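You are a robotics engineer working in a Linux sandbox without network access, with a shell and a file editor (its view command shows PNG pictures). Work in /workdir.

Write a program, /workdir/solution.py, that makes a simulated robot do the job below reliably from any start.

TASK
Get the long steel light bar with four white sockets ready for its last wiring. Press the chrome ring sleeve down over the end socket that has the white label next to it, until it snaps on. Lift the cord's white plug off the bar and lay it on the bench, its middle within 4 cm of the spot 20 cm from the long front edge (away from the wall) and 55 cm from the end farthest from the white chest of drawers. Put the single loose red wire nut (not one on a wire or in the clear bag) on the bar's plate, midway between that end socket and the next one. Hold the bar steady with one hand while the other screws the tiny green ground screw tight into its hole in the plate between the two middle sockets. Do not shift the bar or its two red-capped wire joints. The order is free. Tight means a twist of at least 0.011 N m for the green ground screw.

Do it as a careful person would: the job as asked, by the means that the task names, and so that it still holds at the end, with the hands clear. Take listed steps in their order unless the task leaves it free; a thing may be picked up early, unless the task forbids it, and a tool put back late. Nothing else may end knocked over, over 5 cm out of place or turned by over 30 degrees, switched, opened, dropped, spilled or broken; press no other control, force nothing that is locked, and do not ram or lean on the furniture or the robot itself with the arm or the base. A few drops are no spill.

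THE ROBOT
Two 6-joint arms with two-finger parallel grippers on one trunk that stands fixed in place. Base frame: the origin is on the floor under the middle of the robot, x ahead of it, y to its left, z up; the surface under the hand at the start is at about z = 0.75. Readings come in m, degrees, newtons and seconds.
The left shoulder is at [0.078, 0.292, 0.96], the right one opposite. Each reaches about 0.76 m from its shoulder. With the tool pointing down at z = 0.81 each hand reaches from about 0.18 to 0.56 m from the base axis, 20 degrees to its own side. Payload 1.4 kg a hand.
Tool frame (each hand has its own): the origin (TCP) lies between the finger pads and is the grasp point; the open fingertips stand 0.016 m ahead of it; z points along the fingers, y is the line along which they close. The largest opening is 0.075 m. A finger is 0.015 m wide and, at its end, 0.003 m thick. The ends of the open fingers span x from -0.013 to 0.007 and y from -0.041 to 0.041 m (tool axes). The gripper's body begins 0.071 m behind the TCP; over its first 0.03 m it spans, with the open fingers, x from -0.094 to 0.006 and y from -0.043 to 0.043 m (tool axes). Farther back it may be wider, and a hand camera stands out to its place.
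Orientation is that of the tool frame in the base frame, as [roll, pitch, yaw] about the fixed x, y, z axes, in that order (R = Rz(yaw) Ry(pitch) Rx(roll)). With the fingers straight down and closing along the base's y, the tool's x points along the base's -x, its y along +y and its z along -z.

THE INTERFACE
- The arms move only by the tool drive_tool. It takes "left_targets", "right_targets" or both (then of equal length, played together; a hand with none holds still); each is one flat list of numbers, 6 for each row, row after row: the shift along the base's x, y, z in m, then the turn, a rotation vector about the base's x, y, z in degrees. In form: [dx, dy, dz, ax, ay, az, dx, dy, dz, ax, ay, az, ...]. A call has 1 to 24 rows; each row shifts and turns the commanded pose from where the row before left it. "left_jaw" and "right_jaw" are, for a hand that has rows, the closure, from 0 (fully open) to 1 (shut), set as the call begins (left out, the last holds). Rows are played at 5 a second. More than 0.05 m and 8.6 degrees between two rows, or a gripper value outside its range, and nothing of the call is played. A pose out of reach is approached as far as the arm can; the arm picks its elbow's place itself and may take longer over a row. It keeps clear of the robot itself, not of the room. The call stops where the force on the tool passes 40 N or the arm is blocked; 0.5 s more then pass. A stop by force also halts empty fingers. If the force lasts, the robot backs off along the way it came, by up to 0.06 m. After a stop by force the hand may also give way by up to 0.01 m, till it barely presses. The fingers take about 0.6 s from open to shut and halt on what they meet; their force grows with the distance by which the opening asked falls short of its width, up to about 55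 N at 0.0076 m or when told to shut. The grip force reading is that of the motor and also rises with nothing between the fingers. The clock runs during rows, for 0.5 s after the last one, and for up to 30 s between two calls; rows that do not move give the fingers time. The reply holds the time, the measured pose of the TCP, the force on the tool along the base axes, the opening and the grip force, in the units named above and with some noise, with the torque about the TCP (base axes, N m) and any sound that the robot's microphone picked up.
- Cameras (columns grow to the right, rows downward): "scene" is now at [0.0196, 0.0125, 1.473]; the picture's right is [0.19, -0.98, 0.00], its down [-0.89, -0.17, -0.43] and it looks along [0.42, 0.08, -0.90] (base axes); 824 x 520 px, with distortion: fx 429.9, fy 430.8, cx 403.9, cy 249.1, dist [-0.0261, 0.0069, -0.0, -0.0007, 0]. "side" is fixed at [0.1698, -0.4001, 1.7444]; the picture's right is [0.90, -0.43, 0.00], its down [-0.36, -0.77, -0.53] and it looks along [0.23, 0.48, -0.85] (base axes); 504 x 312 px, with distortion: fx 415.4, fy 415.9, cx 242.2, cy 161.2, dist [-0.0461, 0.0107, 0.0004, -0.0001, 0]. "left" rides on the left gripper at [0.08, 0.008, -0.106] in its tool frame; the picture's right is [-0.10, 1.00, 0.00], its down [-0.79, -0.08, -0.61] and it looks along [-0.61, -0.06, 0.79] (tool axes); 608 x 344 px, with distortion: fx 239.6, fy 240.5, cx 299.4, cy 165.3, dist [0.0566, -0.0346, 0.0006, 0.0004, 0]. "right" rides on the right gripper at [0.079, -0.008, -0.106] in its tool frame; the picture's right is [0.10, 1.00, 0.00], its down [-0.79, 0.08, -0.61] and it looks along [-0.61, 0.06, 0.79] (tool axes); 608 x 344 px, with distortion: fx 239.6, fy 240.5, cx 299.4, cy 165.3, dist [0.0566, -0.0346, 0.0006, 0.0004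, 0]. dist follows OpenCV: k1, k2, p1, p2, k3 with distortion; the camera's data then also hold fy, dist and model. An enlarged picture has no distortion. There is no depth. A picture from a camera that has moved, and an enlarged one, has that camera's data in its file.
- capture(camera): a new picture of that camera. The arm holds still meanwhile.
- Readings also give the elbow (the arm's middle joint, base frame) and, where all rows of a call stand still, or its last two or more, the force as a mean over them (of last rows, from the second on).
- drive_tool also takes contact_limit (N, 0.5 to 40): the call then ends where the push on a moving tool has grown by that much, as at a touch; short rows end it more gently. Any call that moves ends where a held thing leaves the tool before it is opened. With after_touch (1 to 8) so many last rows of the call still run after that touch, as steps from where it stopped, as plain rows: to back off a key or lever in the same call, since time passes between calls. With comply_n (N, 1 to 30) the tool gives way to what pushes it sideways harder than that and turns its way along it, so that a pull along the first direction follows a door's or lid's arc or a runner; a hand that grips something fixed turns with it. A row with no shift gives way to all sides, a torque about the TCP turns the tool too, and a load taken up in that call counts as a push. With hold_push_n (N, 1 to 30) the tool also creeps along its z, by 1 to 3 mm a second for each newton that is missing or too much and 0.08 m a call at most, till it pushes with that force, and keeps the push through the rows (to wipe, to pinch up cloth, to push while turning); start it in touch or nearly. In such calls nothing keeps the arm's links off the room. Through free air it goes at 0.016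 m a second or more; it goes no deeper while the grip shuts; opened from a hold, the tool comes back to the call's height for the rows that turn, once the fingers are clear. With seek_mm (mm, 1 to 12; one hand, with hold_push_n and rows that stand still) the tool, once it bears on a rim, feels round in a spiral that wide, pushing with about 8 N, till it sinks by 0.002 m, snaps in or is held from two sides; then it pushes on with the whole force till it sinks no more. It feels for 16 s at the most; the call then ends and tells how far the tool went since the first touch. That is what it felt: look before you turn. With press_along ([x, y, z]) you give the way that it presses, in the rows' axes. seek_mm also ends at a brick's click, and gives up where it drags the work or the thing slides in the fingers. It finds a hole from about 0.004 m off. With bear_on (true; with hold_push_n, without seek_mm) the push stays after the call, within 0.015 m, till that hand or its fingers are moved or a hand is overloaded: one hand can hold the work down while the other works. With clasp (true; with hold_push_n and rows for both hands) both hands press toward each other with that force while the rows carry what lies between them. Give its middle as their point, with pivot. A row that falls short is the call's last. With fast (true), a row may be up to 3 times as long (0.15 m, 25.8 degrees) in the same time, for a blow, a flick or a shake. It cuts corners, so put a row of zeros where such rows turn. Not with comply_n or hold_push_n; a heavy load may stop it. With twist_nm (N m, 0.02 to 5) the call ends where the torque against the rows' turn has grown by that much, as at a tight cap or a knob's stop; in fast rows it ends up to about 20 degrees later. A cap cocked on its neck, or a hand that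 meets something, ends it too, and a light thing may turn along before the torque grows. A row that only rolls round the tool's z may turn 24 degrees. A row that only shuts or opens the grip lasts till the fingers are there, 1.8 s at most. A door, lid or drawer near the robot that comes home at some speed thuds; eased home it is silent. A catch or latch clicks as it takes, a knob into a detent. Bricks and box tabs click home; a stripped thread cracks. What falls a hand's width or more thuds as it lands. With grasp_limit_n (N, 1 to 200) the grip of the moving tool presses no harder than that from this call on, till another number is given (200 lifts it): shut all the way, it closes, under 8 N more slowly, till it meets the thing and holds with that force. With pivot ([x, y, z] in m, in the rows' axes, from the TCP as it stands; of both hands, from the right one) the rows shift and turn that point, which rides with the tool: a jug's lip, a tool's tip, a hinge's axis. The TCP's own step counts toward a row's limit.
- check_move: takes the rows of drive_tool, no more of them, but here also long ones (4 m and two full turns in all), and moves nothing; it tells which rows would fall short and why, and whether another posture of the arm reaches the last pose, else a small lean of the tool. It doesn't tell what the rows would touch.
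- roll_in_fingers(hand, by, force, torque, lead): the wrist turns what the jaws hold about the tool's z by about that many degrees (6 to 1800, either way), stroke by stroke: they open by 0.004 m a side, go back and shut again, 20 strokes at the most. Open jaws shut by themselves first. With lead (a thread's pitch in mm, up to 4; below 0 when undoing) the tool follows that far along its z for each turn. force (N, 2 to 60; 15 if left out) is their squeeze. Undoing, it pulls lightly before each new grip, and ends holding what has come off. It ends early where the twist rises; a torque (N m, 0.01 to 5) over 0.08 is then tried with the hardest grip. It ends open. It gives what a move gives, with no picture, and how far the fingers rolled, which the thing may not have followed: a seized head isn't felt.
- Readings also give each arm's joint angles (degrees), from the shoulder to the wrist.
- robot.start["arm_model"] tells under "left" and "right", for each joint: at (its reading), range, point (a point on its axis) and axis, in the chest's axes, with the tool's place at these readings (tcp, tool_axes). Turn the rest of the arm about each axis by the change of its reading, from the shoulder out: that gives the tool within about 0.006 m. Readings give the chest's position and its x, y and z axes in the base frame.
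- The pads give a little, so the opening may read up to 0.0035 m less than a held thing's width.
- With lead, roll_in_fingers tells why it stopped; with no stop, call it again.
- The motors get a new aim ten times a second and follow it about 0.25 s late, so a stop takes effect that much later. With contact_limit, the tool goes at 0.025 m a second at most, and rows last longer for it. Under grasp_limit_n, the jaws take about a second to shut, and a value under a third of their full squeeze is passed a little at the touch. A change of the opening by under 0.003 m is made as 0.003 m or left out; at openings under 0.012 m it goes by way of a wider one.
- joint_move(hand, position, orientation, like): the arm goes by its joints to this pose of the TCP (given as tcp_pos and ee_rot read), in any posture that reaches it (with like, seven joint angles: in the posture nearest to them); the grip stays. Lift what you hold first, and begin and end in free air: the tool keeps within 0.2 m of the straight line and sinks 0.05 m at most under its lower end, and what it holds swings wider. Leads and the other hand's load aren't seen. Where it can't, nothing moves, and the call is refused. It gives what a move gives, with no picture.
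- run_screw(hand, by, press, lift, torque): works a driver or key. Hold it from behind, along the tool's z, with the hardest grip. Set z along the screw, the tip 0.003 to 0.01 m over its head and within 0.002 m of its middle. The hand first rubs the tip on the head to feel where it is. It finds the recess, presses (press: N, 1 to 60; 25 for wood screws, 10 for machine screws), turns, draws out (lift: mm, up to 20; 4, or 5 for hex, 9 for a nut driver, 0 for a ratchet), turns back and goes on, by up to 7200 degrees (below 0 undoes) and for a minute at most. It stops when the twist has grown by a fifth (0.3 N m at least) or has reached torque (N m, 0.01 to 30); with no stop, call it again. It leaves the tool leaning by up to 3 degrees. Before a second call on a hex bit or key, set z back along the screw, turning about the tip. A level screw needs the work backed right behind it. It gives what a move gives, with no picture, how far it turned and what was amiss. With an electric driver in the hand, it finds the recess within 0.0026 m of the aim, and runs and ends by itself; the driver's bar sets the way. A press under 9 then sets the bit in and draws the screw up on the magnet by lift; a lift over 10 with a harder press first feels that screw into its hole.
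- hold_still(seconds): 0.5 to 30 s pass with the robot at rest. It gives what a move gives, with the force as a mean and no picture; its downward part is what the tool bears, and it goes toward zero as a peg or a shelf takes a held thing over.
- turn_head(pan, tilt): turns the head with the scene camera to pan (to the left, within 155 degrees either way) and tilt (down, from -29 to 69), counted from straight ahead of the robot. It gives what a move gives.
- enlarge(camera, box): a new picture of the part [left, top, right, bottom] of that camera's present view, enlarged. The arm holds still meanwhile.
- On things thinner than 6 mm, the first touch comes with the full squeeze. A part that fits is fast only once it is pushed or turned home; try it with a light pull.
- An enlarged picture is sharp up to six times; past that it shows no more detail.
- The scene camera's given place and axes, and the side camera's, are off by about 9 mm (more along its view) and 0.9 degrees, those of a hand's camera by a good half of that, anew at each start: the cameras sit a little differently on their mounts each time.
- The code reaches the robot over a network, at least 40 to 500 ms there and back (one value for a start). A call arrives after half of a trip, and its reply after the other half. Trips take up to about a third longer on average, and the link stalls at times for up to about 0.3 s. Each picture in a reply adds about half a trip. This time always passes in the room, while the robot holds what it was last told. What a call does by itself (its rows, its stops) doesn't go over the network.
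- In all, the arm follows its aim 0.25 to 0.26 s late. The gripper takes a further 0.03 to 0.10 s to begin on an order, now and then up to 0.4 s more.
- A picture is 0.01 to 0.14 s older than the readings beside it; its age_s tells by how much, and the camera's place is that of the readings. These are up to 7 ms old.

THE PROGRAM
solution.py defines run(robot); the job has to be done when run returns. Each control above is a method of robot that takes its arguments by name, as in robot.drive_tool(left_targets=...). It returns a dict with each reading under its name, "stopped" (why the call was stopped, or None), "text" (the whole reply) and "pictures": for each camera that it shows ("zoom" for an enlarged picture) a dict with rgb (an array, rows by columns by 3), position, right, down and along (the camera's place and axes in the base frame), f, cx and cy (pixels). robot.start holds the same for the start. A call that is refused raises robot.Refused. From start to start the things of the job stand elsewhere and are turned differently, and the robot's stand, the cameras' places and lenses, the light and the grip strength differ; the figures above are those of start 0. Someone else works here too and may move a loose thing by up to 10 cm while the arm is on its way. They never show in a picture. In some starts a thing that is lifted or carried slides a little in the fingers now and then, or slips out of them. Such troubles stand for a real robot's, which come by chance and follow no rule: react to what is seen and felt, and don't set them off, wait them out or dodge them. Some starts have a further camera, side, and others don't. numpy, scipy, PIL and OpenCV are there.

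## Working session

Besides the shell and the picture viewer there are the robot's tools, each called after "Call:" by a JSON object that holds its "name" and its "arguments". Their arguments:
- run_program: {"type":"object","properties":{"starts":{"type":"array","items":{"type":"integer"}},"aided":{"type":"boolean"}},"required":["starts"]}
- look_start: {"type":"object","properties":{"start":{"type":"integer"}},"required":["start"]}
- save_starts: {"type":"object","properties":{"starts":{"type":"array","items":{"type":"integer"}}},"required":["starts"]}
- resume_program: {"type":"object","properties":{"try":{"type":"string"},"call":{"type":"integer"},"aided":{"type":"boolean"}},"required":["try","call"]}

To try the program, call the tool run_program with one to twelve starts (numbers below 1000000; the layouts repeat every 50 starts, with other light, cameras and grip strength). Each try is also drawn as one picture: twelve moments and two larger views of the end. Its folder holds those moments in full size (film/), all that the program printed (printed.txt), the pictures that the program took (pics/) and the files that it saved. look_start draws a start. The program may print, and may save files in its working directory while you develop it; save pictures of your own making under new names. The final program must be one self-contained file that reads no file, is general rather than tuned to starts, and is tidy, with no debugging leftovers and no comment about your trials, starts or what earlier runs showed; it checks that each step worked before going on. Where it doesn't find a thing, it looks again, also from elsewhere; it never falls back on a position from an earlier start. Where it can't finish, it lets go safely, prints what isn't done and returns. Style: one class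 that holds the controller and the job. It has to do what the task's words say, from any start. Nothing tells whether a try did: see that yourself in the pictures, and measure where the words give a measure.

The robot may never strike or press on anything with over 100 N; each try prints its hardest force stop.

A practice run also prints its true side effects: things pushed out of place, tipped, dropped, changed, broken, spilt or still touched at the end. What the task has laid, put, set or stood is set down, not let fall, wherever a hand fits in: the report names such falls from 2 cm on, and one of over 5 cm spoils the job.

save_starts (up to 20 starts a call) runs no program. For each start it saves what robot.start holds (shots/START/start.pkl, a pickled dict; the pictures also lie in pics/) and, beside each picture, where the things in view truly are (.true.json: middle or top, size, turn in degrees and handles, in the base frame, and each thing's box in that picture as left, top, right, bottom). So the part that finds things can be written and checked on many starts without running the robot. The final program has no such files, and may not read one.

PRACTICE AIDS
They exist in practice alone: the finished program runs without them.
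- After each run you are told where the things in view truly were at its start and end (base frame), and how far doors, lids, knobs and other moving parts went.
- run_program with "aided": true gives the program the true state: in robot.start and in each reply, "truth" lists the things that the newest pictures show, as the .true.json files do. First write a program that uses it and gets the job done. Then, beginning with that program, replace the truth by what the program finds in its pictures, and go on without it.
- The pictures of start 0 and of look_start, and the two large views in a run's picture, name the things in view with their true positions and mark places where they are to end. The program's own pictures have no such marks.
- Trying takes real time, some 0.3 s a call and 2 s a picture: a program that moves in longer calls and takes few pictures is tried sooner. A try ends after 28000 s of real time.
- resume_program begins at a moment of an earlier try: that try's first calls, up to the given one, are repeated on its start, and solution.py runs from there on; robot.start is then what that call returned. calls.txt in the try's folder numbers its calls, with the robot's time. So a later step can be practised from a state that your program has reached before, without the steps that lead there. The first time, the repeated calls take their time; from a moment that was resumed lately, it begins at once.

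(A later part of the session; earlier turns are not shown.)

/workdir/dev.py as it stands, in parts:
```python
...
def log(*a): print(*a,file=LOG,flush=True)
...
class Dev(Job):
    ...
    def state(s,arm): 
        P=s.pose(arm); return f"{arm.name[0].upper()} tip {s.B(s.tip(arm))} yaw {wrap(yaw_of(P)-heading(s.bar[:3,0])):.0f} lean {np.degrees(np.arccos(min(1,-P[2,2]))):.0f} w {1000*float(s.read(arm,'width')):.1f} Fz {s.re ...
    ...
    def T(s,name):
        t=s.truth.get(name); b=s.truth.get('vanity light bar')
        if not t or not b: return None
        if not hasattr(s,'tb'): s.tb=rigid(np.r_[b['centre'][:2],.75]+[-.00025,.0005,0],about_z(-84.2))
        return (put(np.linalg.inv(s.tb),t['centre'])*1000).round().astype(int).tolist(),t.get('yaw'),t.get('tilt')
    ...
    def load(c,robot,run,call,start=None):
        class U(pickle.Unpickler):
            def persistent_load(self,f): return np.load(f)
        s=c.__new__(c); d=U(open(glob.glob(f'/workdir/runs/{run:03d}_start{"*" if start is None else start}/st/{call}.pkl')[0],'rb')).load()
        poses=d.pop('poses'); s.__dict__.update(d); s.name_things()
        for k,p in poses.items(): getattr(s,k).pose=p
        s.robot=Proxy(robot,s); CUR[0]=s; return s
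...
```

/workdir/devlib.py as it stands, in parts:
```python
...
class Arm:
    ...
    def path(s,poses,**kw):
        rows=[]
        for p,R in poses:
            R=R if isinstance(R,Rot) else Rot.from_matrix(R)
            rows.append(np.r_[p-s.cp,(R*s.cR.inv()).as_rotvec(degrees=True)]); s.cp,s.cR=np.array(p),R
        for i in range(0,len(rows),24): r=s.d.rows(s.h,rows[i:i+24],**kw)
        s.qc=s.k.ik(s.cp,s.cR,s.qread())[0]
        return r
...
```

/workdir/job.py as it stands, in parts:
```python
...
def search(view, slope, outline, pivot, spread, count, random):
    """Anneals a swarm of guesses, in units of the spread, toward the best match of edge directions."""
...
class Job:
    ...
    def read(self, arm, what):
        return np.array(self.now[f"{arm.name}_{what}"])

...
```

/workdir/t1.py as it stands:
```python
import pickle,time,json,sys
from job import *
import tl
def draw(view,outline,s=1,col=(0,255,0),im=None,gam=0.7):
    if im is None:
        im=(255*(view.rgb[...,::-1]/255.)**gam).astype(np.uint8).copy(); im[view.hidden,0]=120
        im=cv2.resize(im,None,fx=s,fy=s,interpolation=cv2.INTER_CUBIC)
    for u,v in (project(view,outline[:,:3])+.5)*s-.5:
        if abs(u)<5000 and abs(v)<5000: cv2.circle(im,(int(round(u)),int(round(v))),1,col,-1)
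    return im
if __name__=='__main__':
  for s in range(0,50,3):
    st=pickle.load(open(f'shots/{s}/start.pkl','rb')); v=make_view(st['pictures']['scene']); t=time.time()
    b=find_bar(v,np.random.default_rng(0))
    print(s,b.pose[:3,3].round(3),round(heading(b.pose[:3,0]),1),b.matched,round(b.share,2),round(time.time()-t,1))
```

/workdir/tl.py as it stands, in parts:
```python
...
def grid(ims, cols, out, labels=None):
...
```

```bash
cd /workdir; awk '/> lay_plug @5 /{f=1} f{print} /< lay_plug @41/{exit}' runs/049_start15/log.txt | cut -c1-230 | tail -32; grep "!! call 67" runs/049_start15/log.txt | cut -c1-400
```

```text
  fit#5 plug 69 0.44 [125.7  25.2   9. ] yaw -112 tilt 2
< seek @13-15 None L tip [-400.1 -169.7  196.5] yaw 114 lean 1 w 74.9 Fz 1.4 at [125.7  25.2   9. ] truth [([107, -12, 10], -121.0, 90)]
> draw_through @15 
  locate#6 left  140 0.63 tw [-0.6  2.7 -0.5] [0.1 0.3 0.1] tip [-32.9 -30.1  64. ] 3.3
  cord#7 [-38.  -32.5   1.5]
< settle @19-23 True L tip [-38.2 -32.2  30.3] yaw -1 lean 1 w 20.0 Fz 0.6 miss [0.3 0.2 0.8]
  locate#8 left  128 0.68 tw [ 0.9 -0.3  0.9] [-0. -0.  0.] tip [-38.6 -33.   29.4] 2.8
  cord#9 [-38.  -31.    1.5]
< settle @25-28 True L tip [-38.4 -31.2  13.2] yaw -1 lean 1 w 20.0 Fz 0.9 miss [-0.3  0.4 -0.3]
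  locate#10 left  104 0.68 tw [ 0.  -0.1  0.2] [0.  0.1 0. ] tip [-38.5 -31.2  13. ] 3.8
  cord#11 [-38.  -33.    1.5]
< settle @30-35 True L tip [-38.3 -31.8   4. ] yaw -0 lean 1 w 20.0 Fz 2.2 miss [1.2 0.4 1. ]
< grip @35-36 None L tip [-38.4 -33.6   3.8] yaw -0 lean 1 w 4.4 Fz 2.5 
< release @40-41 None L tip [-195.4  -34.6   12.9] yaw -0 lean 1 w 20.3 Fz 1.0 
< draw_through @15-41 None L tip [-195.4  -34.6   12.9] yaw -0 lean 1 w 20.3 Fz 1.0 
< lay_plug @5-41 False 189s
> lay_plug @41 
> seek @41 plug
< rise @41-45 None L tip [-196.6  -37.6   19.1] yaw -0 lean 0 w 20.3 Fz -1.5 
< withdraw @41-46 None L tip [-196.2  -33.9   63.8] yaw 0 lean 5 w 20.3 Fz -1.9 
  fit#12 bar 444 0.75 [ 1.6 -1.   0. ] yaw 0 tilt 0
  fit#13 plug 110 0.71 [-46.4 -20.5   8.4] yaw 44 tilt 2
< seek @41-49 None L tip [-399.2 -173.9  201.7] yaw 113 lean 1 w 20.3 Fz -1.8 at [-46.4 -20.5   8.4] truth [([-46, -20, 10], -128.0, 90)]
> carry_plug @49 
> close_in @49 plug
  locate#14 left  187 0.75 tw [-1.1 -1.4  0.9] [ 0.1  0.1 -0.2] tip [-47.3 -15.8  64. ] 1.9
  fit#15 plug 75 0.54 [-44.5 -19.1   8.7] yaw 45 tilt 2
  !! call 67 stopped in row 4 (left hand): the arm was blocked (hand on something outside); the commanded pose is now the measured one | left joints allow a turn about the tool's z of: [110.0, -130.0] | stops so far: 1 | stopped i
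< settle @54-67 RAISED Failed('the left hand is held up')
< close_in @49-67 RAISED Failed('the left hand is held up')
< carry_plug @49-67 RAISED Failed('the left hand is held up')
< lay_plug @41-67 RAISED Failed('the left hand is held up')
  !! call 67 stopped in row 4 (left hand): the arm was blocked (hand on something outside); the commanded pose is now the measured one | left joints allow a turn about the tool's z of: [110.0, -130.0] | stops so far: 1 | stopped in row 4 (left hand): the arm was blocked (hand on something outside); the commanded pose is now the measured one
```

```bash
cd /workdir; awk '/> screw_in @99/{f=1} f{print} /< screw_in @99/{exit}' runs/049_start229/log.txt | grep "pick_screw\|set_on_hole @.*-\|thread_holds @.*-\|screw_in_hand\|grip\|turn_screw\|!!" | cut -c1-200
```

```text
> pick_screw @100 
< grip @167-168 None L tip [-145.5   81.1    5.2] yaw 73 lean 25 w 7.2 Fz -0.3 
< screw_in_hand @168-169  L tip [-145.5   81.1    5.2] yaw 73 lean 25 w 7.2 Fz -0.3  held [ 2.6 -0.  13.2] pitch -25
< pick_screw @100-169  L tip [-145.5   81.1    5.2] yaw 73 lean 25 w 7.2 Fz -0.3 ([-144, 77, 3], -85.0, 0) held [ 2.6 -0.  13.2] pitch -25
< screw_in_hand @178-179  L tip [-27.1 -11.9  21.5] yaw 120 lean 25 w 6.8 Fz -0.4  held [ 3.7  0.  15.5] pitch -25
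< set_on_hole @185-331 None L tip [-23.9  -3.6   7. ] yaw 121 lean 27 w 6.8 Fz 2.2 plate_error -1.7 point [-22.   -6.4  -0.2]
< turn_screw @331-332 None L tip [-19.6  -1.3   7. ] yaw 57 lean 27 w 6.8 Fz 1.1 ([-22, -4, 5], -83.0, 23)
< thread_holds @332-338 False L tip [-16.2   2.9  13.1] yaw 57 lean 29 w 6.8 Fz -2.0 ([-19, 0, 10], -83.0, 22)
< turn_screw @340-341 None L tip [-19.6   7.2  33.8] yaw 120 lean 30 w 6.8 Fz 1.0 ([-19, 5, 31], -20.0, 22)
< screw_in_hand @341-342  L tip [-19.6   7.2  33.8] yaw 120 lean 30 w 6.8 Fz 1.0  held [ 3.7  0.  15.5] pitch -25
< set_on_hole @346-481 None L tip [-23.5  -3.5   6.9] yaw 120 lean 26 w 6.8 Fz 3.5 plate_error -1.7 point [-21.7  -6.4  -0.2]
< turn_screw @481-482 None L tip [-19.    0.3   7.2] yaw 58 lean 27 w 6.8 Fz 3.3 ([-22, -2, 5], -82.0, 24)
< thread_holds @482-488 False L tip [-14.8   3.7  10.3] yaw 57 lean 28 w 6.8 Fz -1.3 ([-18, 1, 7], -82.0, 24)
< turn_screw @490-491 None L tip [-17.5   7.1  29.6] yaw 120 lean 29 w 6.8 Fz 0.4 ([-18, 5, 27], -20.0, 24)
< screw_in_hand @491-492  L tip [-17.5   7.1  29.6] yaw 120 lean 29 w 6.8 Fz 0.4  held [ 3.7  0.  15.5] pitch -25
< set_on_hole @495-560 None L tip [-27.9  -5.2   7.1] yaw 120 lean 26 w 6.8 Fz 0.8 plate_error -1.6 point [-26.1  -8.1  -0.1]
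< turn_screw @560-561 None L tip [-23.7  -2.6   7.3] yaw 58 lean 26 w 6.8 Fz 2.2 ([-26, -5, 5], -82.0, 25)
< thread_holds @561-566 False L tip [-19.1   1.7  13.3] yaw 58 lean 28 w 6.8 Fz -2.4 ([-22, -2, 10], -82.0, 25)
< turn_screw @568-569 None L tip [-20.5   5.5  33.2] yaw 120 lean 29 w 6.8 Fz 1.0 ([-19, 3, 31], -20.0, 24)
< screw_in_hand @569-570  L tip [-20.5   5.5  33.2] yaw 120 lean 29 w 6.8 Fz 1.0  held [ 3.7  0.  15.5] pitch -25
< set_on_hole @572-739 None L tip [-24.5  -6.6   7.4] yaw 120 lean 26 w 6.8 Fz 1.4 plate_error -1.3 point [-22.7  -9.6   0.2]
< turn_screw @739-740 None L tip [-18.7  -4.2   7.1] yaw 58 lean 27 w 6.8 Fz 2.0 ([-22, -6, 5], -81.0, 30)
< thread_holds @740-745 False L tip [-16.2  -1.6  11.5] yaw 58 lean 28 w 6.8 Fz -1.6 ([-20, -4, 9], -80.0, 30)
< turn_screw @747-748 None L tip [-19.1   2.8  31.1] yaw 120 lean 29 w 6.8 Fz 0.3 ([-19, 1, 29], -18.0, 30)
< screw_in_hand @748-749  L tip [-19.1   2.8  31.1] yaw 120 lean 29 w 6.8 Fz 0.3  held [ 3.7  0.  15.5] pitch -25
< set_on_hole @755-851 None L tip [-27.2  -7.2   6.8] yaw 120 lean 26 w 6.8 Fz 1.4 plate_error -1.9 point [-25.4 -10.2  -0.4]
< turn_screw @851-852 None L tip [-21.9  -5.5   7.3] yaw 58 lean 26 w 6.8 Fz 1.5 ([-25, -7, 5], -78.0, 36)
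< thread_holds @852-857 False L tip [-18.9  -0.8  13.7] yaw 58 lean 28 w 6.8 Fz -2.6 ([-22, -4, 11], -78.0, 36)
< turn_screw @859-860 None L tip [-21.8   2.8  32. ] yaw 120 lean 28 w 6.8 Fz 0.5 ([-22, 2, 30], -15.0, 36)
< screw_in_hand @860-861  L tip [-21.8   2.8  32. ] yaw 120 lean 28 w 6.8 Fz 0.5  held [ 3.7  0.  15.5] pitch -25
< set_on_hole @865-1005 None L tip [-22.3  -3.1   7. ] yaw 121 lean 26 w 6.5 Fz 2.6 plate_error -1.7 point [-20.4  -6.   -0.2]
< turn_screw @1005-1006 None L tip [-17.6  -0.4   7.4] yaw 58 lean 27 w 6.5 Fz 2.8 ([-21, -3, 5], -75.0, 42)
< thread_holds @1006-1012 False L tip [-13.8   1.8  10.7] yaw 57 lean 28 w 6.5 Fz -2.8 ([-19, 0, 7], -75.0, 42)
  !! call 1015 stopped in row 15 (left hand): the held thing left the tool; the commanded pose is now the measured one | left joints allow a turn about the tool's z of: [100.0, -50.0] | stopped in row
< turn_screw @1014-1016 RAISED Slipped('the left hand has lost its hold')
```

```bash
cd /workdir; awk '/> pick_screw @100/{f=1} f{print} /< set_on_hole @185/{exit}' runs/049_start229/log.txt | grep -v "nudge" | cut -c1-190 | tail -52; cat > t28.py <<'E'
import sys
from dev import *
run,start,a,b=map(int,sys.argv[1:5])
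class R: start={}
for c in range(a,b+1):
    j=Dev.load(R,run,c,start); print(c,j.state(j.left),j.read(j.left,'grasp_force'),j.T('green ground screw'))
E
python t28.py 49 229 167 186
```

```text
< lower @153-165  L tip [-144.8   82.4    5.3] yaw 73 lean 25 w 16.6 Fz 1.3 miss [ 0.1 -0.4  0.2]
  fit#36 screw 65 0.68 [-145.2   77.4    7. ] yaw 114 tilt 0
< measure_screw @166-167  L tip [-144.9   82.4    5.3] yaw 73 lean 25 w 16.6 Fz -0.4 top [-145.    78.     6.6] in tool [ 3.3 -1.2 13. ] truth ([-143, 78, 3], -90.0, 0)
< grip @167-168 None L tip [-145.5   81.1    5.2] yaw 73 lean 25 w 7.2 Fz -0.3 
  fit#37 screw 49 0.78 [-146.3   78.2    6.2] yaw 120 tilt 1
< measure_screw @168-169  L tip [-145.5   81.1    5.2] yaw 73 lean 25 w 7.2 Fz -0.3 top [-146.5   77.7    6.6] in tool [ 2.6 -0.1 13.2] truth ([-144, 77, 3], -85.0, 0)
< screw_in_hand @168-169  L tip [-145.5   81.1    5.2] yaw 73 lean 25 w 7.2 Fz -0.3  held [ 2.6 -0.  13.2] pitch -25
< pick_screw @100-169  L tip [-145.5   81.1    5.2] yaw 73 lean 25 w 7.2 Fz -0.3 ([-144, 77, 3], -85.0, 0) held [ 2.6 -0.  13.2] pitch -25
> start_screw @169 
< rise @169-173 None L tip [-145.9   79.9   11.1] yaw 73 lean 24 w 6.8 Fz -1.5 
< withdraw @169-174 None L tip [-144.6   82.7   36.5] yaw 73 lean 27 w 6.8 Fz -1.9 
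  locate#38 left  195 0.59 tw [-1.3  0.4  1.8] [ 0.1 -0.   0.3] tip [-25.8  -7.4  20.5] 1.8
  fit#39 screw 42 0.51 [-26.5 -13.8  19.3] yaw 148 tilt 0
< measure_screw @178-179  L tip [-27.1 -11.9  21.5] yaw 120 lean 25 w 6.8 Fz -0.4 top [-25.8 -15.2  20.4] in tool [ 3.7  0.5 15.5] truth ([-26, -15, 20], -22.0, 22)
< screw_in_hand @178-179  L tip [-27.1 -11.9  21.5] yaw 120 lean 25 w 6.8 Fz -0.4  held [ 3.7  0.  15.5] pitch -25
< settle @179-185 True L tip [-25.7 -10.   15.9] yaw 120 lean 25 w 6.8 Fz 0.6 miss [-0.4 -0.1 -1.7]
> set_on_hole @185 
  locate#40 left  186 0.57 tw [ 0.4  0.2 -0.6] [0.  0.1 0.1] tip [-25.5 -10.4  16.5] 2.1
< lower @186-194  L tip [-26.3 -10.3  12. ] yaw 120 lean 26 w 6.8 Fz 0.6 miss [-0.6  0.4 -0.1]
  locate#41 left  186 0.57 tw [ 0.7  0.4 -0.3] [-0.  -0.   0.1] tip [-26.  -11.1  12.4] 1.8
< lower @195-204  L tip [-26.  -10.3   9.2] yaw 120 lean 26 w 6.8 Fz 0.6 miss [-0.6  0.1 -0.3]
< touch_down @204-208  L tip [-23.9  -4.8   6.8] yaw 121 lean 26 w 6.8 Fz 3.6 touch tip [-25.6  -9.2   7.5]
  locate#42 left  186 0.57 tw [ 0.2  0.4 -0.4] [0. 0. 0.] tip [-23.6  -5.    7.2] 1.7
< rise @209-215 None L tip [-25.5  -8.3  15.3] yaw 120 lean 26 w 6.8 Fz -1.1 
  locate#43 left  181 0.56 tw [-0.5 -0.5  0.9] [ 0. -0. -0.] tip [-26.   -7.8  14.5] 2.1
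< lower @216-232  L tip [-26.2  -7.8   9.2] yaw 120 lean 26 w 6.8 Fz 0.2 miss [ 0.2 -0.6 -1.5]
  locate#44 left  181 0.56 tw [ 0.2  0.1 -0.1] [-0.1  0.1 -0. ] tip [-26.2  -8.    9.3] 1.6
< lower @233-236  L tip [-27.5  -8.9   7.5] yaw 120 lean 26 w 6.8 Fz 0.4 miss [-1.1  0.6 -0.5]
< touch_down @236-239  L tip [-25.1  -5.5   7. ] yaw 121 lean 26 w 6.8 Fz 1.7 touch tip [-27.5  -8.9   7.5]
  locate#45 left  187 0.58 tw [ 0.2  0.6 -0.3] [0.1 0.1 0. ] tip [-24.5  -5.8   7.3] 1.7
< rise @240-244 None L tip [-26.8  -9.7  12.1] yaw 120 lean 26 w 6.8 Fz -1.4 
  locate#46 left  193 0.6 tw [-0.2 -0.6  0.3] [-0.  -0.1  0. ] tip [-27.3  -9.5  11.8] 1.8
< lower @245-263  L tip [-26.1  -6.7  10.9] yaw 120 lean 26 w 6.8 Fz 0.2 miss [ 1.3 -0.4  0.1]
  locate#47 left  202 0.62 tw [ 0.1  0.7 -0.3] [0. 0. 0.] tip [-25.5  -6.8  11.2] 2.8
< lower @264-269  L tip [-26.5  -8.8   8.3] yaw 120 lean 26 w 6.8 Fz 0.6 miss [-0.9 -0.3  0.3]
< touch_down @269-272  L tip [-24.5  -6.1   7.4] yaw 120 lean 26 w 6.8 Fz 1.3 touch tip [-26.5  -8.8   8.3]
  locate#48 left  194 0.6 tw [-0.1 -0.4  0.1] [-0.   0.  -0.1] tip [-24.9  -6.    7.3] 1.4
< rise @273-277 None L tip [-27.   -8.9  13.1] yaw 120 lean 26 w 6.8 Fz -1.4 
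  locate#49 left  187 0.58 tw [ 0.1 -0.   0.1] [ 0.  -0.1  0.1] tip [-27.1  -9.1  13. ] 1.8
< lower @278-293  L tip [-26.3  -7.7  10.8] yaw 120 lean 26 w 6.8 Fz 0.2 miss [ 0.3 -0.3  0.1]
  locate#50 left  196 0.6 tw [ 0.1  0.1 -0.3] [-0. -0.  0.] tip [-26.3  -7.8  11.1] 1.6
< lower @294-300  L tip [-26.3  -7.8   8.2] yaw 120 lean 26 w 6.8 Fz 1.2 miss [ 0.2 -0.4  0.2]
< touch_down @300-304  L tip [-23.8  -3.6   6.7] yaw 121 lean 27 w 6.8 Fz 3.5 touch tip [-25.7  -6.8   7.3]
  locate#51 left  184 0.56 tw [-0.3  0.3 -0.3] [ 0.   0.1 -0. ] tip [-23.5  -3.3   7. ] 2.0
< rise @305-310 None L tip [-26.6  -8.4  12.2] yaw 120 lean 26 w 6.8 Fz -1.0 
  locate#52 left  191 0.59 tw [-0.1 -0.6  0.9] [-0.  -0.1 -0.1] tip [-27.2  -8.3  11.3] 1.8
< lower @311-324  L tip [-25.9  -5.6   9.2] yaw 120 lean 26 w 6.8 Fz 1.4 miss [ 2.1 -0.8 -1.3]
  locate#53 left  190 0.58 tw [ 0.2  0.4 -0.4] [ 0. -0.  0.] tip [-25.5  -5.9   9.5] 1.5
< lower @325-327  L tip [-26.6  -6.7   7.3] yaw 120 lean 26 w 6.8 Fz 0.1 miss [ 0.9 -0.3 -0.5]
< touch_down @327-330  L tip [-24.1  -3.5   7. ] yaw 121 lean 26 w 6.8 Fz 2.2 touch tip [-26.6  -6.7   7.3]
  locate#54 left  195 0.6 tw [ 0.1  0.3 -0.1] [ 0.   0.1 -0. ] tip [-23.9  -3.6   7. ] 1.5
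< set_on_hole @185-331 None L tip [-23.9  -3.6   7. ] yaw 121 lean 27 w 6.8 Fz 2.2 plate_error -1.7 point [-22.   -6.4  -0.2]
167 L tip [-144.9   82.4    5.3] yaw 73 lean 25 w 16.6 Fz -0.4 0.0 ([-143, 78, 3], -90.0, 0)
168 L tip [-145.5   81.1    5.2] yaw 73 lean 25 w 7.2 Fz -0.3 40.4 ([-144, 77, 3], -85.0, 0)
169 L tip [-145.5   81.1    5.2] yaw 73 lean 25 w 7.2 Fz -0.3 40.4 ([-144, 77, 3], -85.0, 0)
170 L tip [-145.4   80.6    5.3] yaw 73 lean 25 w 6.8 Fz -1.1 40.6 ([-145, 76, 3], -85.0, 0)
171 L tip [-145.9   79.7    5.2] yaw 73 lean 25 w 6.8 Fz -1.5 40.4 ([-145, 75, 3], -84.0, 1)
172 L tip [-146.    78.5    6.7] yaw 73 lean 24 w 6.8 Fz -1.5 40.5 ([-146, 74, 4], -84.0, 1)
173 L tip [-145.9   79.9   11.1] yaw 73 lean 24 w 6.8 Fz -1.5 40.3 ([-145, 76, 9], -83.0, 1)
174 L tip [-144.6   82.7   36.5] yaw 73 lean 27 w 6.8 Fz -1.9 26.4 ([-144, 79, 33], -69.0, 22)
175 L tip [-24.6  65.1  49.5] yaw 95 lean 26 w 6.8 Fz 0.1 26.3 ([-24, 64, 46], -48.0, 22)
176 L tip [-26.5  -8.7  22.3] yaw 120 lean 24 w 6.8 Fz -1.2 25.6 ([-25, -10, 18], -23.0, 23)
177 L tip [-25.8  -7.4  20.5] yaw 120 lean 24 w 6.8 Fz -1.2 25.6 ([-25, -10, 18], -23.0, 23)
178 L tip [-27.1 -11.9  21.5] yaw 120 lean 25 w 6.8 Fz -0.4 25.9 ([-26, -15, 20], -22.0, 22)
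179 L tip [-27.1 -11.9  21.5] yaw 120 lean 25 w 6.8 Fz -0.4 25.9 ([-26, -15, 20], -22.0, 22)
180 L tip [-26.9 -11.9  21.5] yaw 120 lean 25 w 6.8 Fz -0.6 26.1 ([-26, -15, 20], -22.0, 22)
181 L tip [-26.3 -11.4  21.5] yaw 120 lean 25 w 6.8 Fz -0.2 26.3 ([-25, -14, 20], -22.0, 22)
182 L tip [-24.2  -8.6  23.5] yaw 120 lean 25 w 6.8 Fz -0.1 25.9 ([-23, -12, 22], -22.0, 22)
183 L tip [-22.7  -6.1  23.5] yaw 120 lean 26 w 6.8 Fz 1.3 25.9 ([-21, -9, 22], -22.0, 21)
184 L tip [-23.7  -8.4  18.6] yaw 120 lean 26 w 6.8 Fz 1.9 26.3 ([-23, -11, 17], -22.0, 21)
185 L tip [-25.7 -10.   15.9] yaw 120 lean 25 w 6.8 Fz 0.6 26.3 ([-24, -12, 14], -22.0, 21)
186 L tip [-25.5 -10.4  16.5] yaw 120 lean 25 w 6.8 Fz 0.6 26.3 ([-24, -12, 14], -22.0, 21)
```

```bash
cd /workdir; ls runs/049_start229 | grep "screw.jpg" | head -20 | tr '\n' ' '; python -c "
from tl import *
import pickle,glob
from job import *
fs=sorted(glob.glob('runs/049_start229/d*_screw.pkl')); fs=[f for f in fs if int(f.split('/')[-1][1:4])>=36][:9]
ims=[(255*(pickle.load(open(f,'rb'))[0].rgb[...,::-1]/255.)**.6).astype(np.uint8) for f in fs]
grid(ims,3,'v/a.png',[f.split('/')[-1] for f in fs])"
```

```text
d032_screw.jpg d033_screw.jpg d034_screw.jpg d035_screw.jpg d036_screw.jpg d037_screw.jpg d039_screw.jpg d055_screw.jpg d071_screw.jpg d078_screw.jpg d094_screw.jpg d104_screw.jpg d126_screw.jpg d133_screw.jpg d143_screw.jpg d150_screw.jpg d157_screw.jpg 
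```

View /workdir/v/a.png

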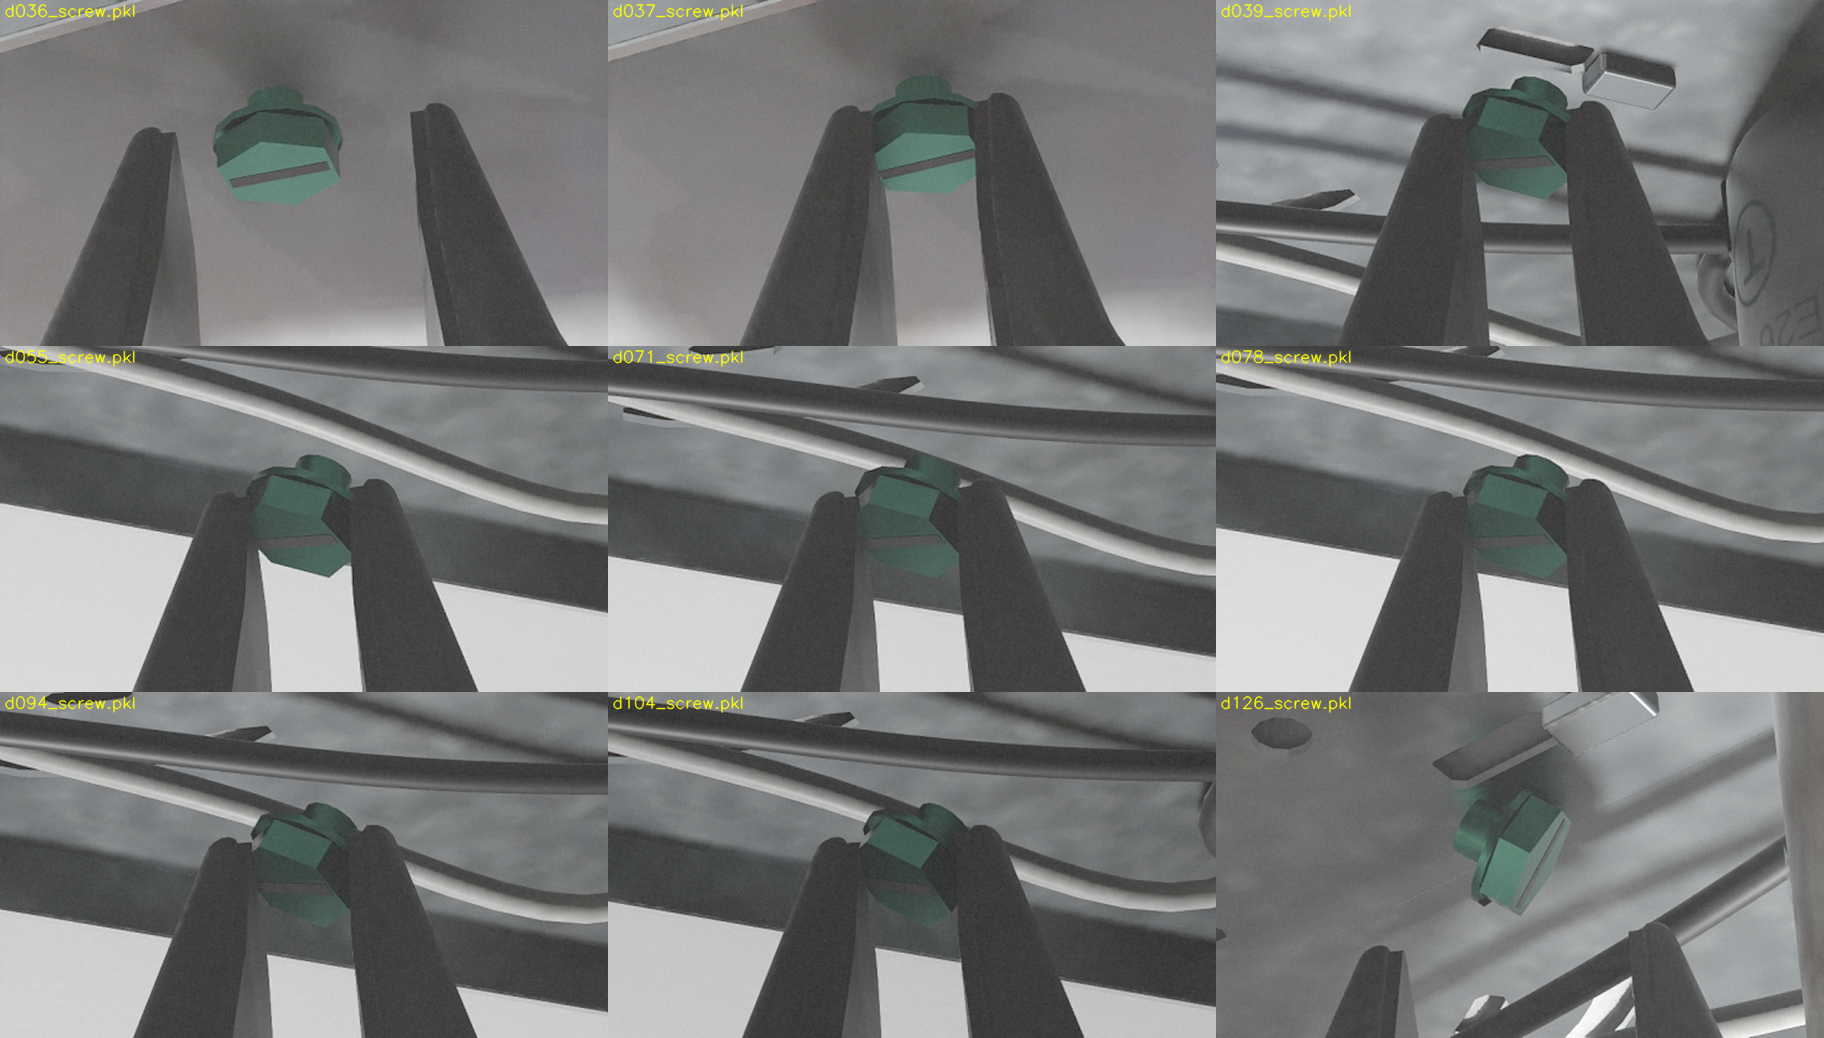

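```bash
cd /workdir; python - <<'E'
import glob,re,numpy as np
for d in sorted(glob.glob('runs/04[789]_*')):
    L=open(d+'/log.txt').read().split('\n'); out=[]; fy=[]; st=[]; mode=None
    for i,l in enumerate(L):
        if l.startswith('> pick_screw') and mode is None: mode='pick'
        if l.startswith('> start_screw') and mode=='pick': mode='start'
        if l.startswith('> tighten_screw') and mode=='start': mode='tight'
        if l.startswith('< tighten_screw'): break
        m=re.match(r'  fit#\d+ screw (\d+) ([\d.]+) .* yaw (-?\d+)',l)
        if m and mode=='pick': fy.append(int(m[3])%60)
        if m and mode=='tight': st.append(int(m[3])%60)
        if l.startswith('< pick_screw') and not out: out.append(re.search(r'yaw \d+ lean \d+ w [\d.]+',l)[0]+' '+str(re.findall(r'\], (-?[\d.]+), (\d+)\)',l)))
        if l.startswith('< measure_screw') and mode=='start' and len(out)==1: out.append(re.search(r'w [\d.]+',l)[0]+' '+str(re.findall(r'\], (-?[\d.]+), (\d+)\)',l)))
    print(d[5:],*out,'pickfit',fy[:5],'strokefit',st[:6])
E
python - <<'E'
import sys; sys.path.insert(0,'/workdir')
from dev import *
class R: start={}
for run,start,a,b in ((49,533,61,67),):
  for c in range(a,b):
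    j=Dev.load(R,run,c,start); print(c,j.state(j.left),j.read(j.left,'grasp_force'),j.T('extension cord plug'),j.now['time_s'])
E
grep "!! call 64" runs/049_start533/log.txt | cut -c1-600
```

```text
047_start10 yaw 80 lean 25 w 7.3 [('-89.0', '0')] pickfit [54, 54, 54, 54, 55] strokefit []
047_start11 yaw 79 lean 25 w 7.4 [('-89.0', '0')] pickfit [54, 54, 54, 54, 55] strokefit []
047_start17 yaw 68 lean 25 w 6.6 [('-74.0', '0')] pickfit [54, 54, 54, 9, 1] strokefit []
047_start23 yaw 80 lean 25 w 7.3 [('-89.0', '2')] pickfit [54, 54, 54, 54, 55] strokefit []
047_start31 yaw 70 lean 25 w 6.5 [('-73.0', '0')] pickfit [54, 54, 54, 11, 2] strokefit []
047_start34 yaw 81 lean 26 w 7.6 [('-89.0', '0')] pickfit [54, 54, 54, 54, 55] strokefit []
047_start40 yaw 75 lean 25 w 7.2 [('-87.0', '0')] pickfit [54, 54, 54, 54, 53] strokefit []
047_start45 pickfit [] strokefit []
047_start46 yaw 75 lean 26 w 7.2 [('-88.0', '0')] pickfit [54, 54, 54, 56, 42] strokefit []
047_start8 yaw 79 lean 26 w 7.4 [('-89.0', '0')] pickfit [54, 54, 54, 55, 37] strokefit []
048_start14 pickfit [] strokefit []
048_start15 yaw 74 lean 24 w 7.3 [('-90.0', '0')] w 120 [('-43.0', '1')] pickfit [54, 54, 54, 54, 54] strokefit [58, 57, 56, 56, 58, 58]
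048_start16 yaw 77 lean 25 w 7.2 [('-89.0', '0')] w 120 [('-45.0', '1')] pickfit [54, 54, 54, 54, 54] strokefit [57, 0, 57, 59, 58, 58]
048_start18 yaw 81 lean 26 w 7.4 [('-89.0', '0')] w 120 [('-49.0', '1')] pickfit [54, 54, 53, 54, 53] strokefit [56, 57, 57, 58, 56, 56]
048_start19 yaw 76 lean 25 w 7.2 [('-89.0', '0')] w 120 [('-44.0', '0')] pickfit [54, 54, 54, 54, 54] strokefit [58, 58, 56, 57, 58, 58]
048_start20 yaw 74 lean 25 w 7.1 [('-89.0', '0')] w 120 [('-42.0', '1')] pickfit [54, 54, 54, 54, 56] strokefit [58, 58, 57, 58, 58, 59]
048_start21 yaw 75 lean 24 w 7.4 [('-88.0', '2')] w 120 [('-42.0', '2')] pickfit [54, 54, 54, 54, 54] strokefit [58, 59, 56, 58, 59, 0]
048_start22 yaw 74 lean 25 w 6.4 [('-72.0', '0')] w 120 [('-25.0', '1')] pickfit [54, 54, 54, 57, 58] strokefit [58, 57, 57, 57, 59, 56]
048_start24 yaw 82 lean 26 w 7.4 [('-90.0', '0')] w 120 [('-51.0', '1')] pickfit [54, 54, 54, 54, 54] strokefit [36, 54, 57, 57, 57, 57]
048_start26 yaw 76 lean 25 w 7.1 [('-88.0', '0')] w 120 [('-43.0', '0')] pickfit [54, 54, 54, 56] strokefit [57, 59, 57, 58, 58, 59]
048_start27 yaw 82 lean 25 w 7.4 [('-89.0', '0')] w 120 [('-50.0', '1')] pickfit [54, 54, 54, 54, 54] strokefit [57, 58, 58, 0, 0, 59]
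048_start45 yaw 81 lean 26 w 7.5 [('-89.0', '0')] w 120 [('-49.0', '1')] pickfit [54, 54, 54, 54, 55] strokefit [58, 58, 57, 58, 57, 57]
049_start128 yaw 77 lean 26 w 7.3 [('-89.0', '0')] w 120 [('-45.0', '1')] pickfit [54, 54, 54, 54, 54] strokefit [58, 57, 58, 59, 56, 58]
049_start14 yaw 80 lean 25 w 7.3 [('-89.0', '0')] w 120 [('-48.0', '0')] pickfit [54, 54, 54, 56] strokefit [59, 58, 58, 59, 57, 59]
049_start15 yaw 74 lean 25 w 7.0 [('-87.0', '0')] w 120 [('-37.0', '1')] pickfit [54, 55, 54, 54, 58] strokefit [55, 56, 57, 57, 57, 14]
049_start229 yaw 73 lean 25 w 7.2 [('-85.0', '0')] w 120 [('-22.0', '22')] pickfit [54, 54, 54, 54, 54] strokefit []
049_start330 yaw 81 lean 26 w 7.4 [('-89.0', '0')] w 120 [('-50.0', '0')] pickfit [54, 54, 54, 55] strokefit [58, 59, 0, 59, 58, 57]
049_start432 yaw 76 lean 25 w 7.1 [('-88.0', '0')] w 120 [('-40.0', '1')] pickfit [55, 54, 54, 57] strokefit [58, 58, 57, 58, 57, 57]
049_start45 yaw 81 lean 24 w 7.5 [('-89.0', '0')] w 120 [('-49.0', '1')] pickfit [54, 54, 54, 55, 55] strokefit [57, 59, 58, 58, 57, 57]
049_start533 yaw 76 lean 25 w 7.3 [('-88.0', '0')] w 120 [('-44.0', '0')] pickfit [54, 54, 54, 54, 54] strokefit [57, 58, 57, 58, 56, 59]
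049_start635 yaw 76 lean 25 w 7.1 [('-87.0', '0')] w 120 [('-39.0', '1')] pickfit [54, 54, 54, 58] strokefit [58, 59, 57, 58, 58, 58]
049_start736 yaw 76 lean 25 w 7.2 [('-87.0', '0')] w 120 [('-41.0', '1')] pickfit [54, 54, 54, 58] strokefit [57, 57, 57, 58, 58, 57]
049_start837 yaw 68 lean 25 w 7.1 [('-90.0', '0')] w 120 [('-34.0', '0')] pickfit [54, 54, 54, 54, 53] strokefit [58, 56, 56, 57, 58, 56]
049_start938 yaw 68 lean 25 w 6.6 [('-79.0', '0')] w 120 [('-26.0', '0')] pickfit [54, 54, 54, 54, 6] strokefit [57, 57, 57, 57, 56, 57]
61 L tip [-24.2 -18.4   7.9] yaw 45 lean 5 w 32.5 Fz 2.3 0.0 ([-24, -20, 10], -128.0, 90) 144.4
62 L tip [-24.4 -19.4   4.7] yaw 45 lean 5 w 32.5 Fz 1.4 0.0 ([-24, -20, 10], -128.0, 90) 146.0
63 L tip [-24.5 -19.4   4.2] yaw 45 lean 5 w 23.1 Fz 1.0 25.2 ([-24, -19, 10], -129.0, 90) 148.7
64 L tip [-27.1 -21.8  22.1] yaw 45 lean 5 w 4.6 Fz -0.5 0.1 ([-27, -19, 10], -129.0, 90) 151.3
65 L tip [-27.2 -22.4  21.5] yaw 45 lean 5 w 0.0 Fz 0.6 26.4 ([-27, -19, 10], -129.0, 90) 153.0
66 L tip [-27.7 -23.3  20.7] yaw 45 lean 5 w 3.8 Fz 1.0 0.1 ([-27, -19, 10], -129.0, 90) 154.6
  !! call 64 stopped in row 6 (left hand): the held thing left the tool; the commanded pose is now the measured one | left joints allow a turn about the tool's z of: [110.0, -130.0] | stopped in row 6 (left hand): the held thing left the tool; the commanded pose is now the measured one
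```

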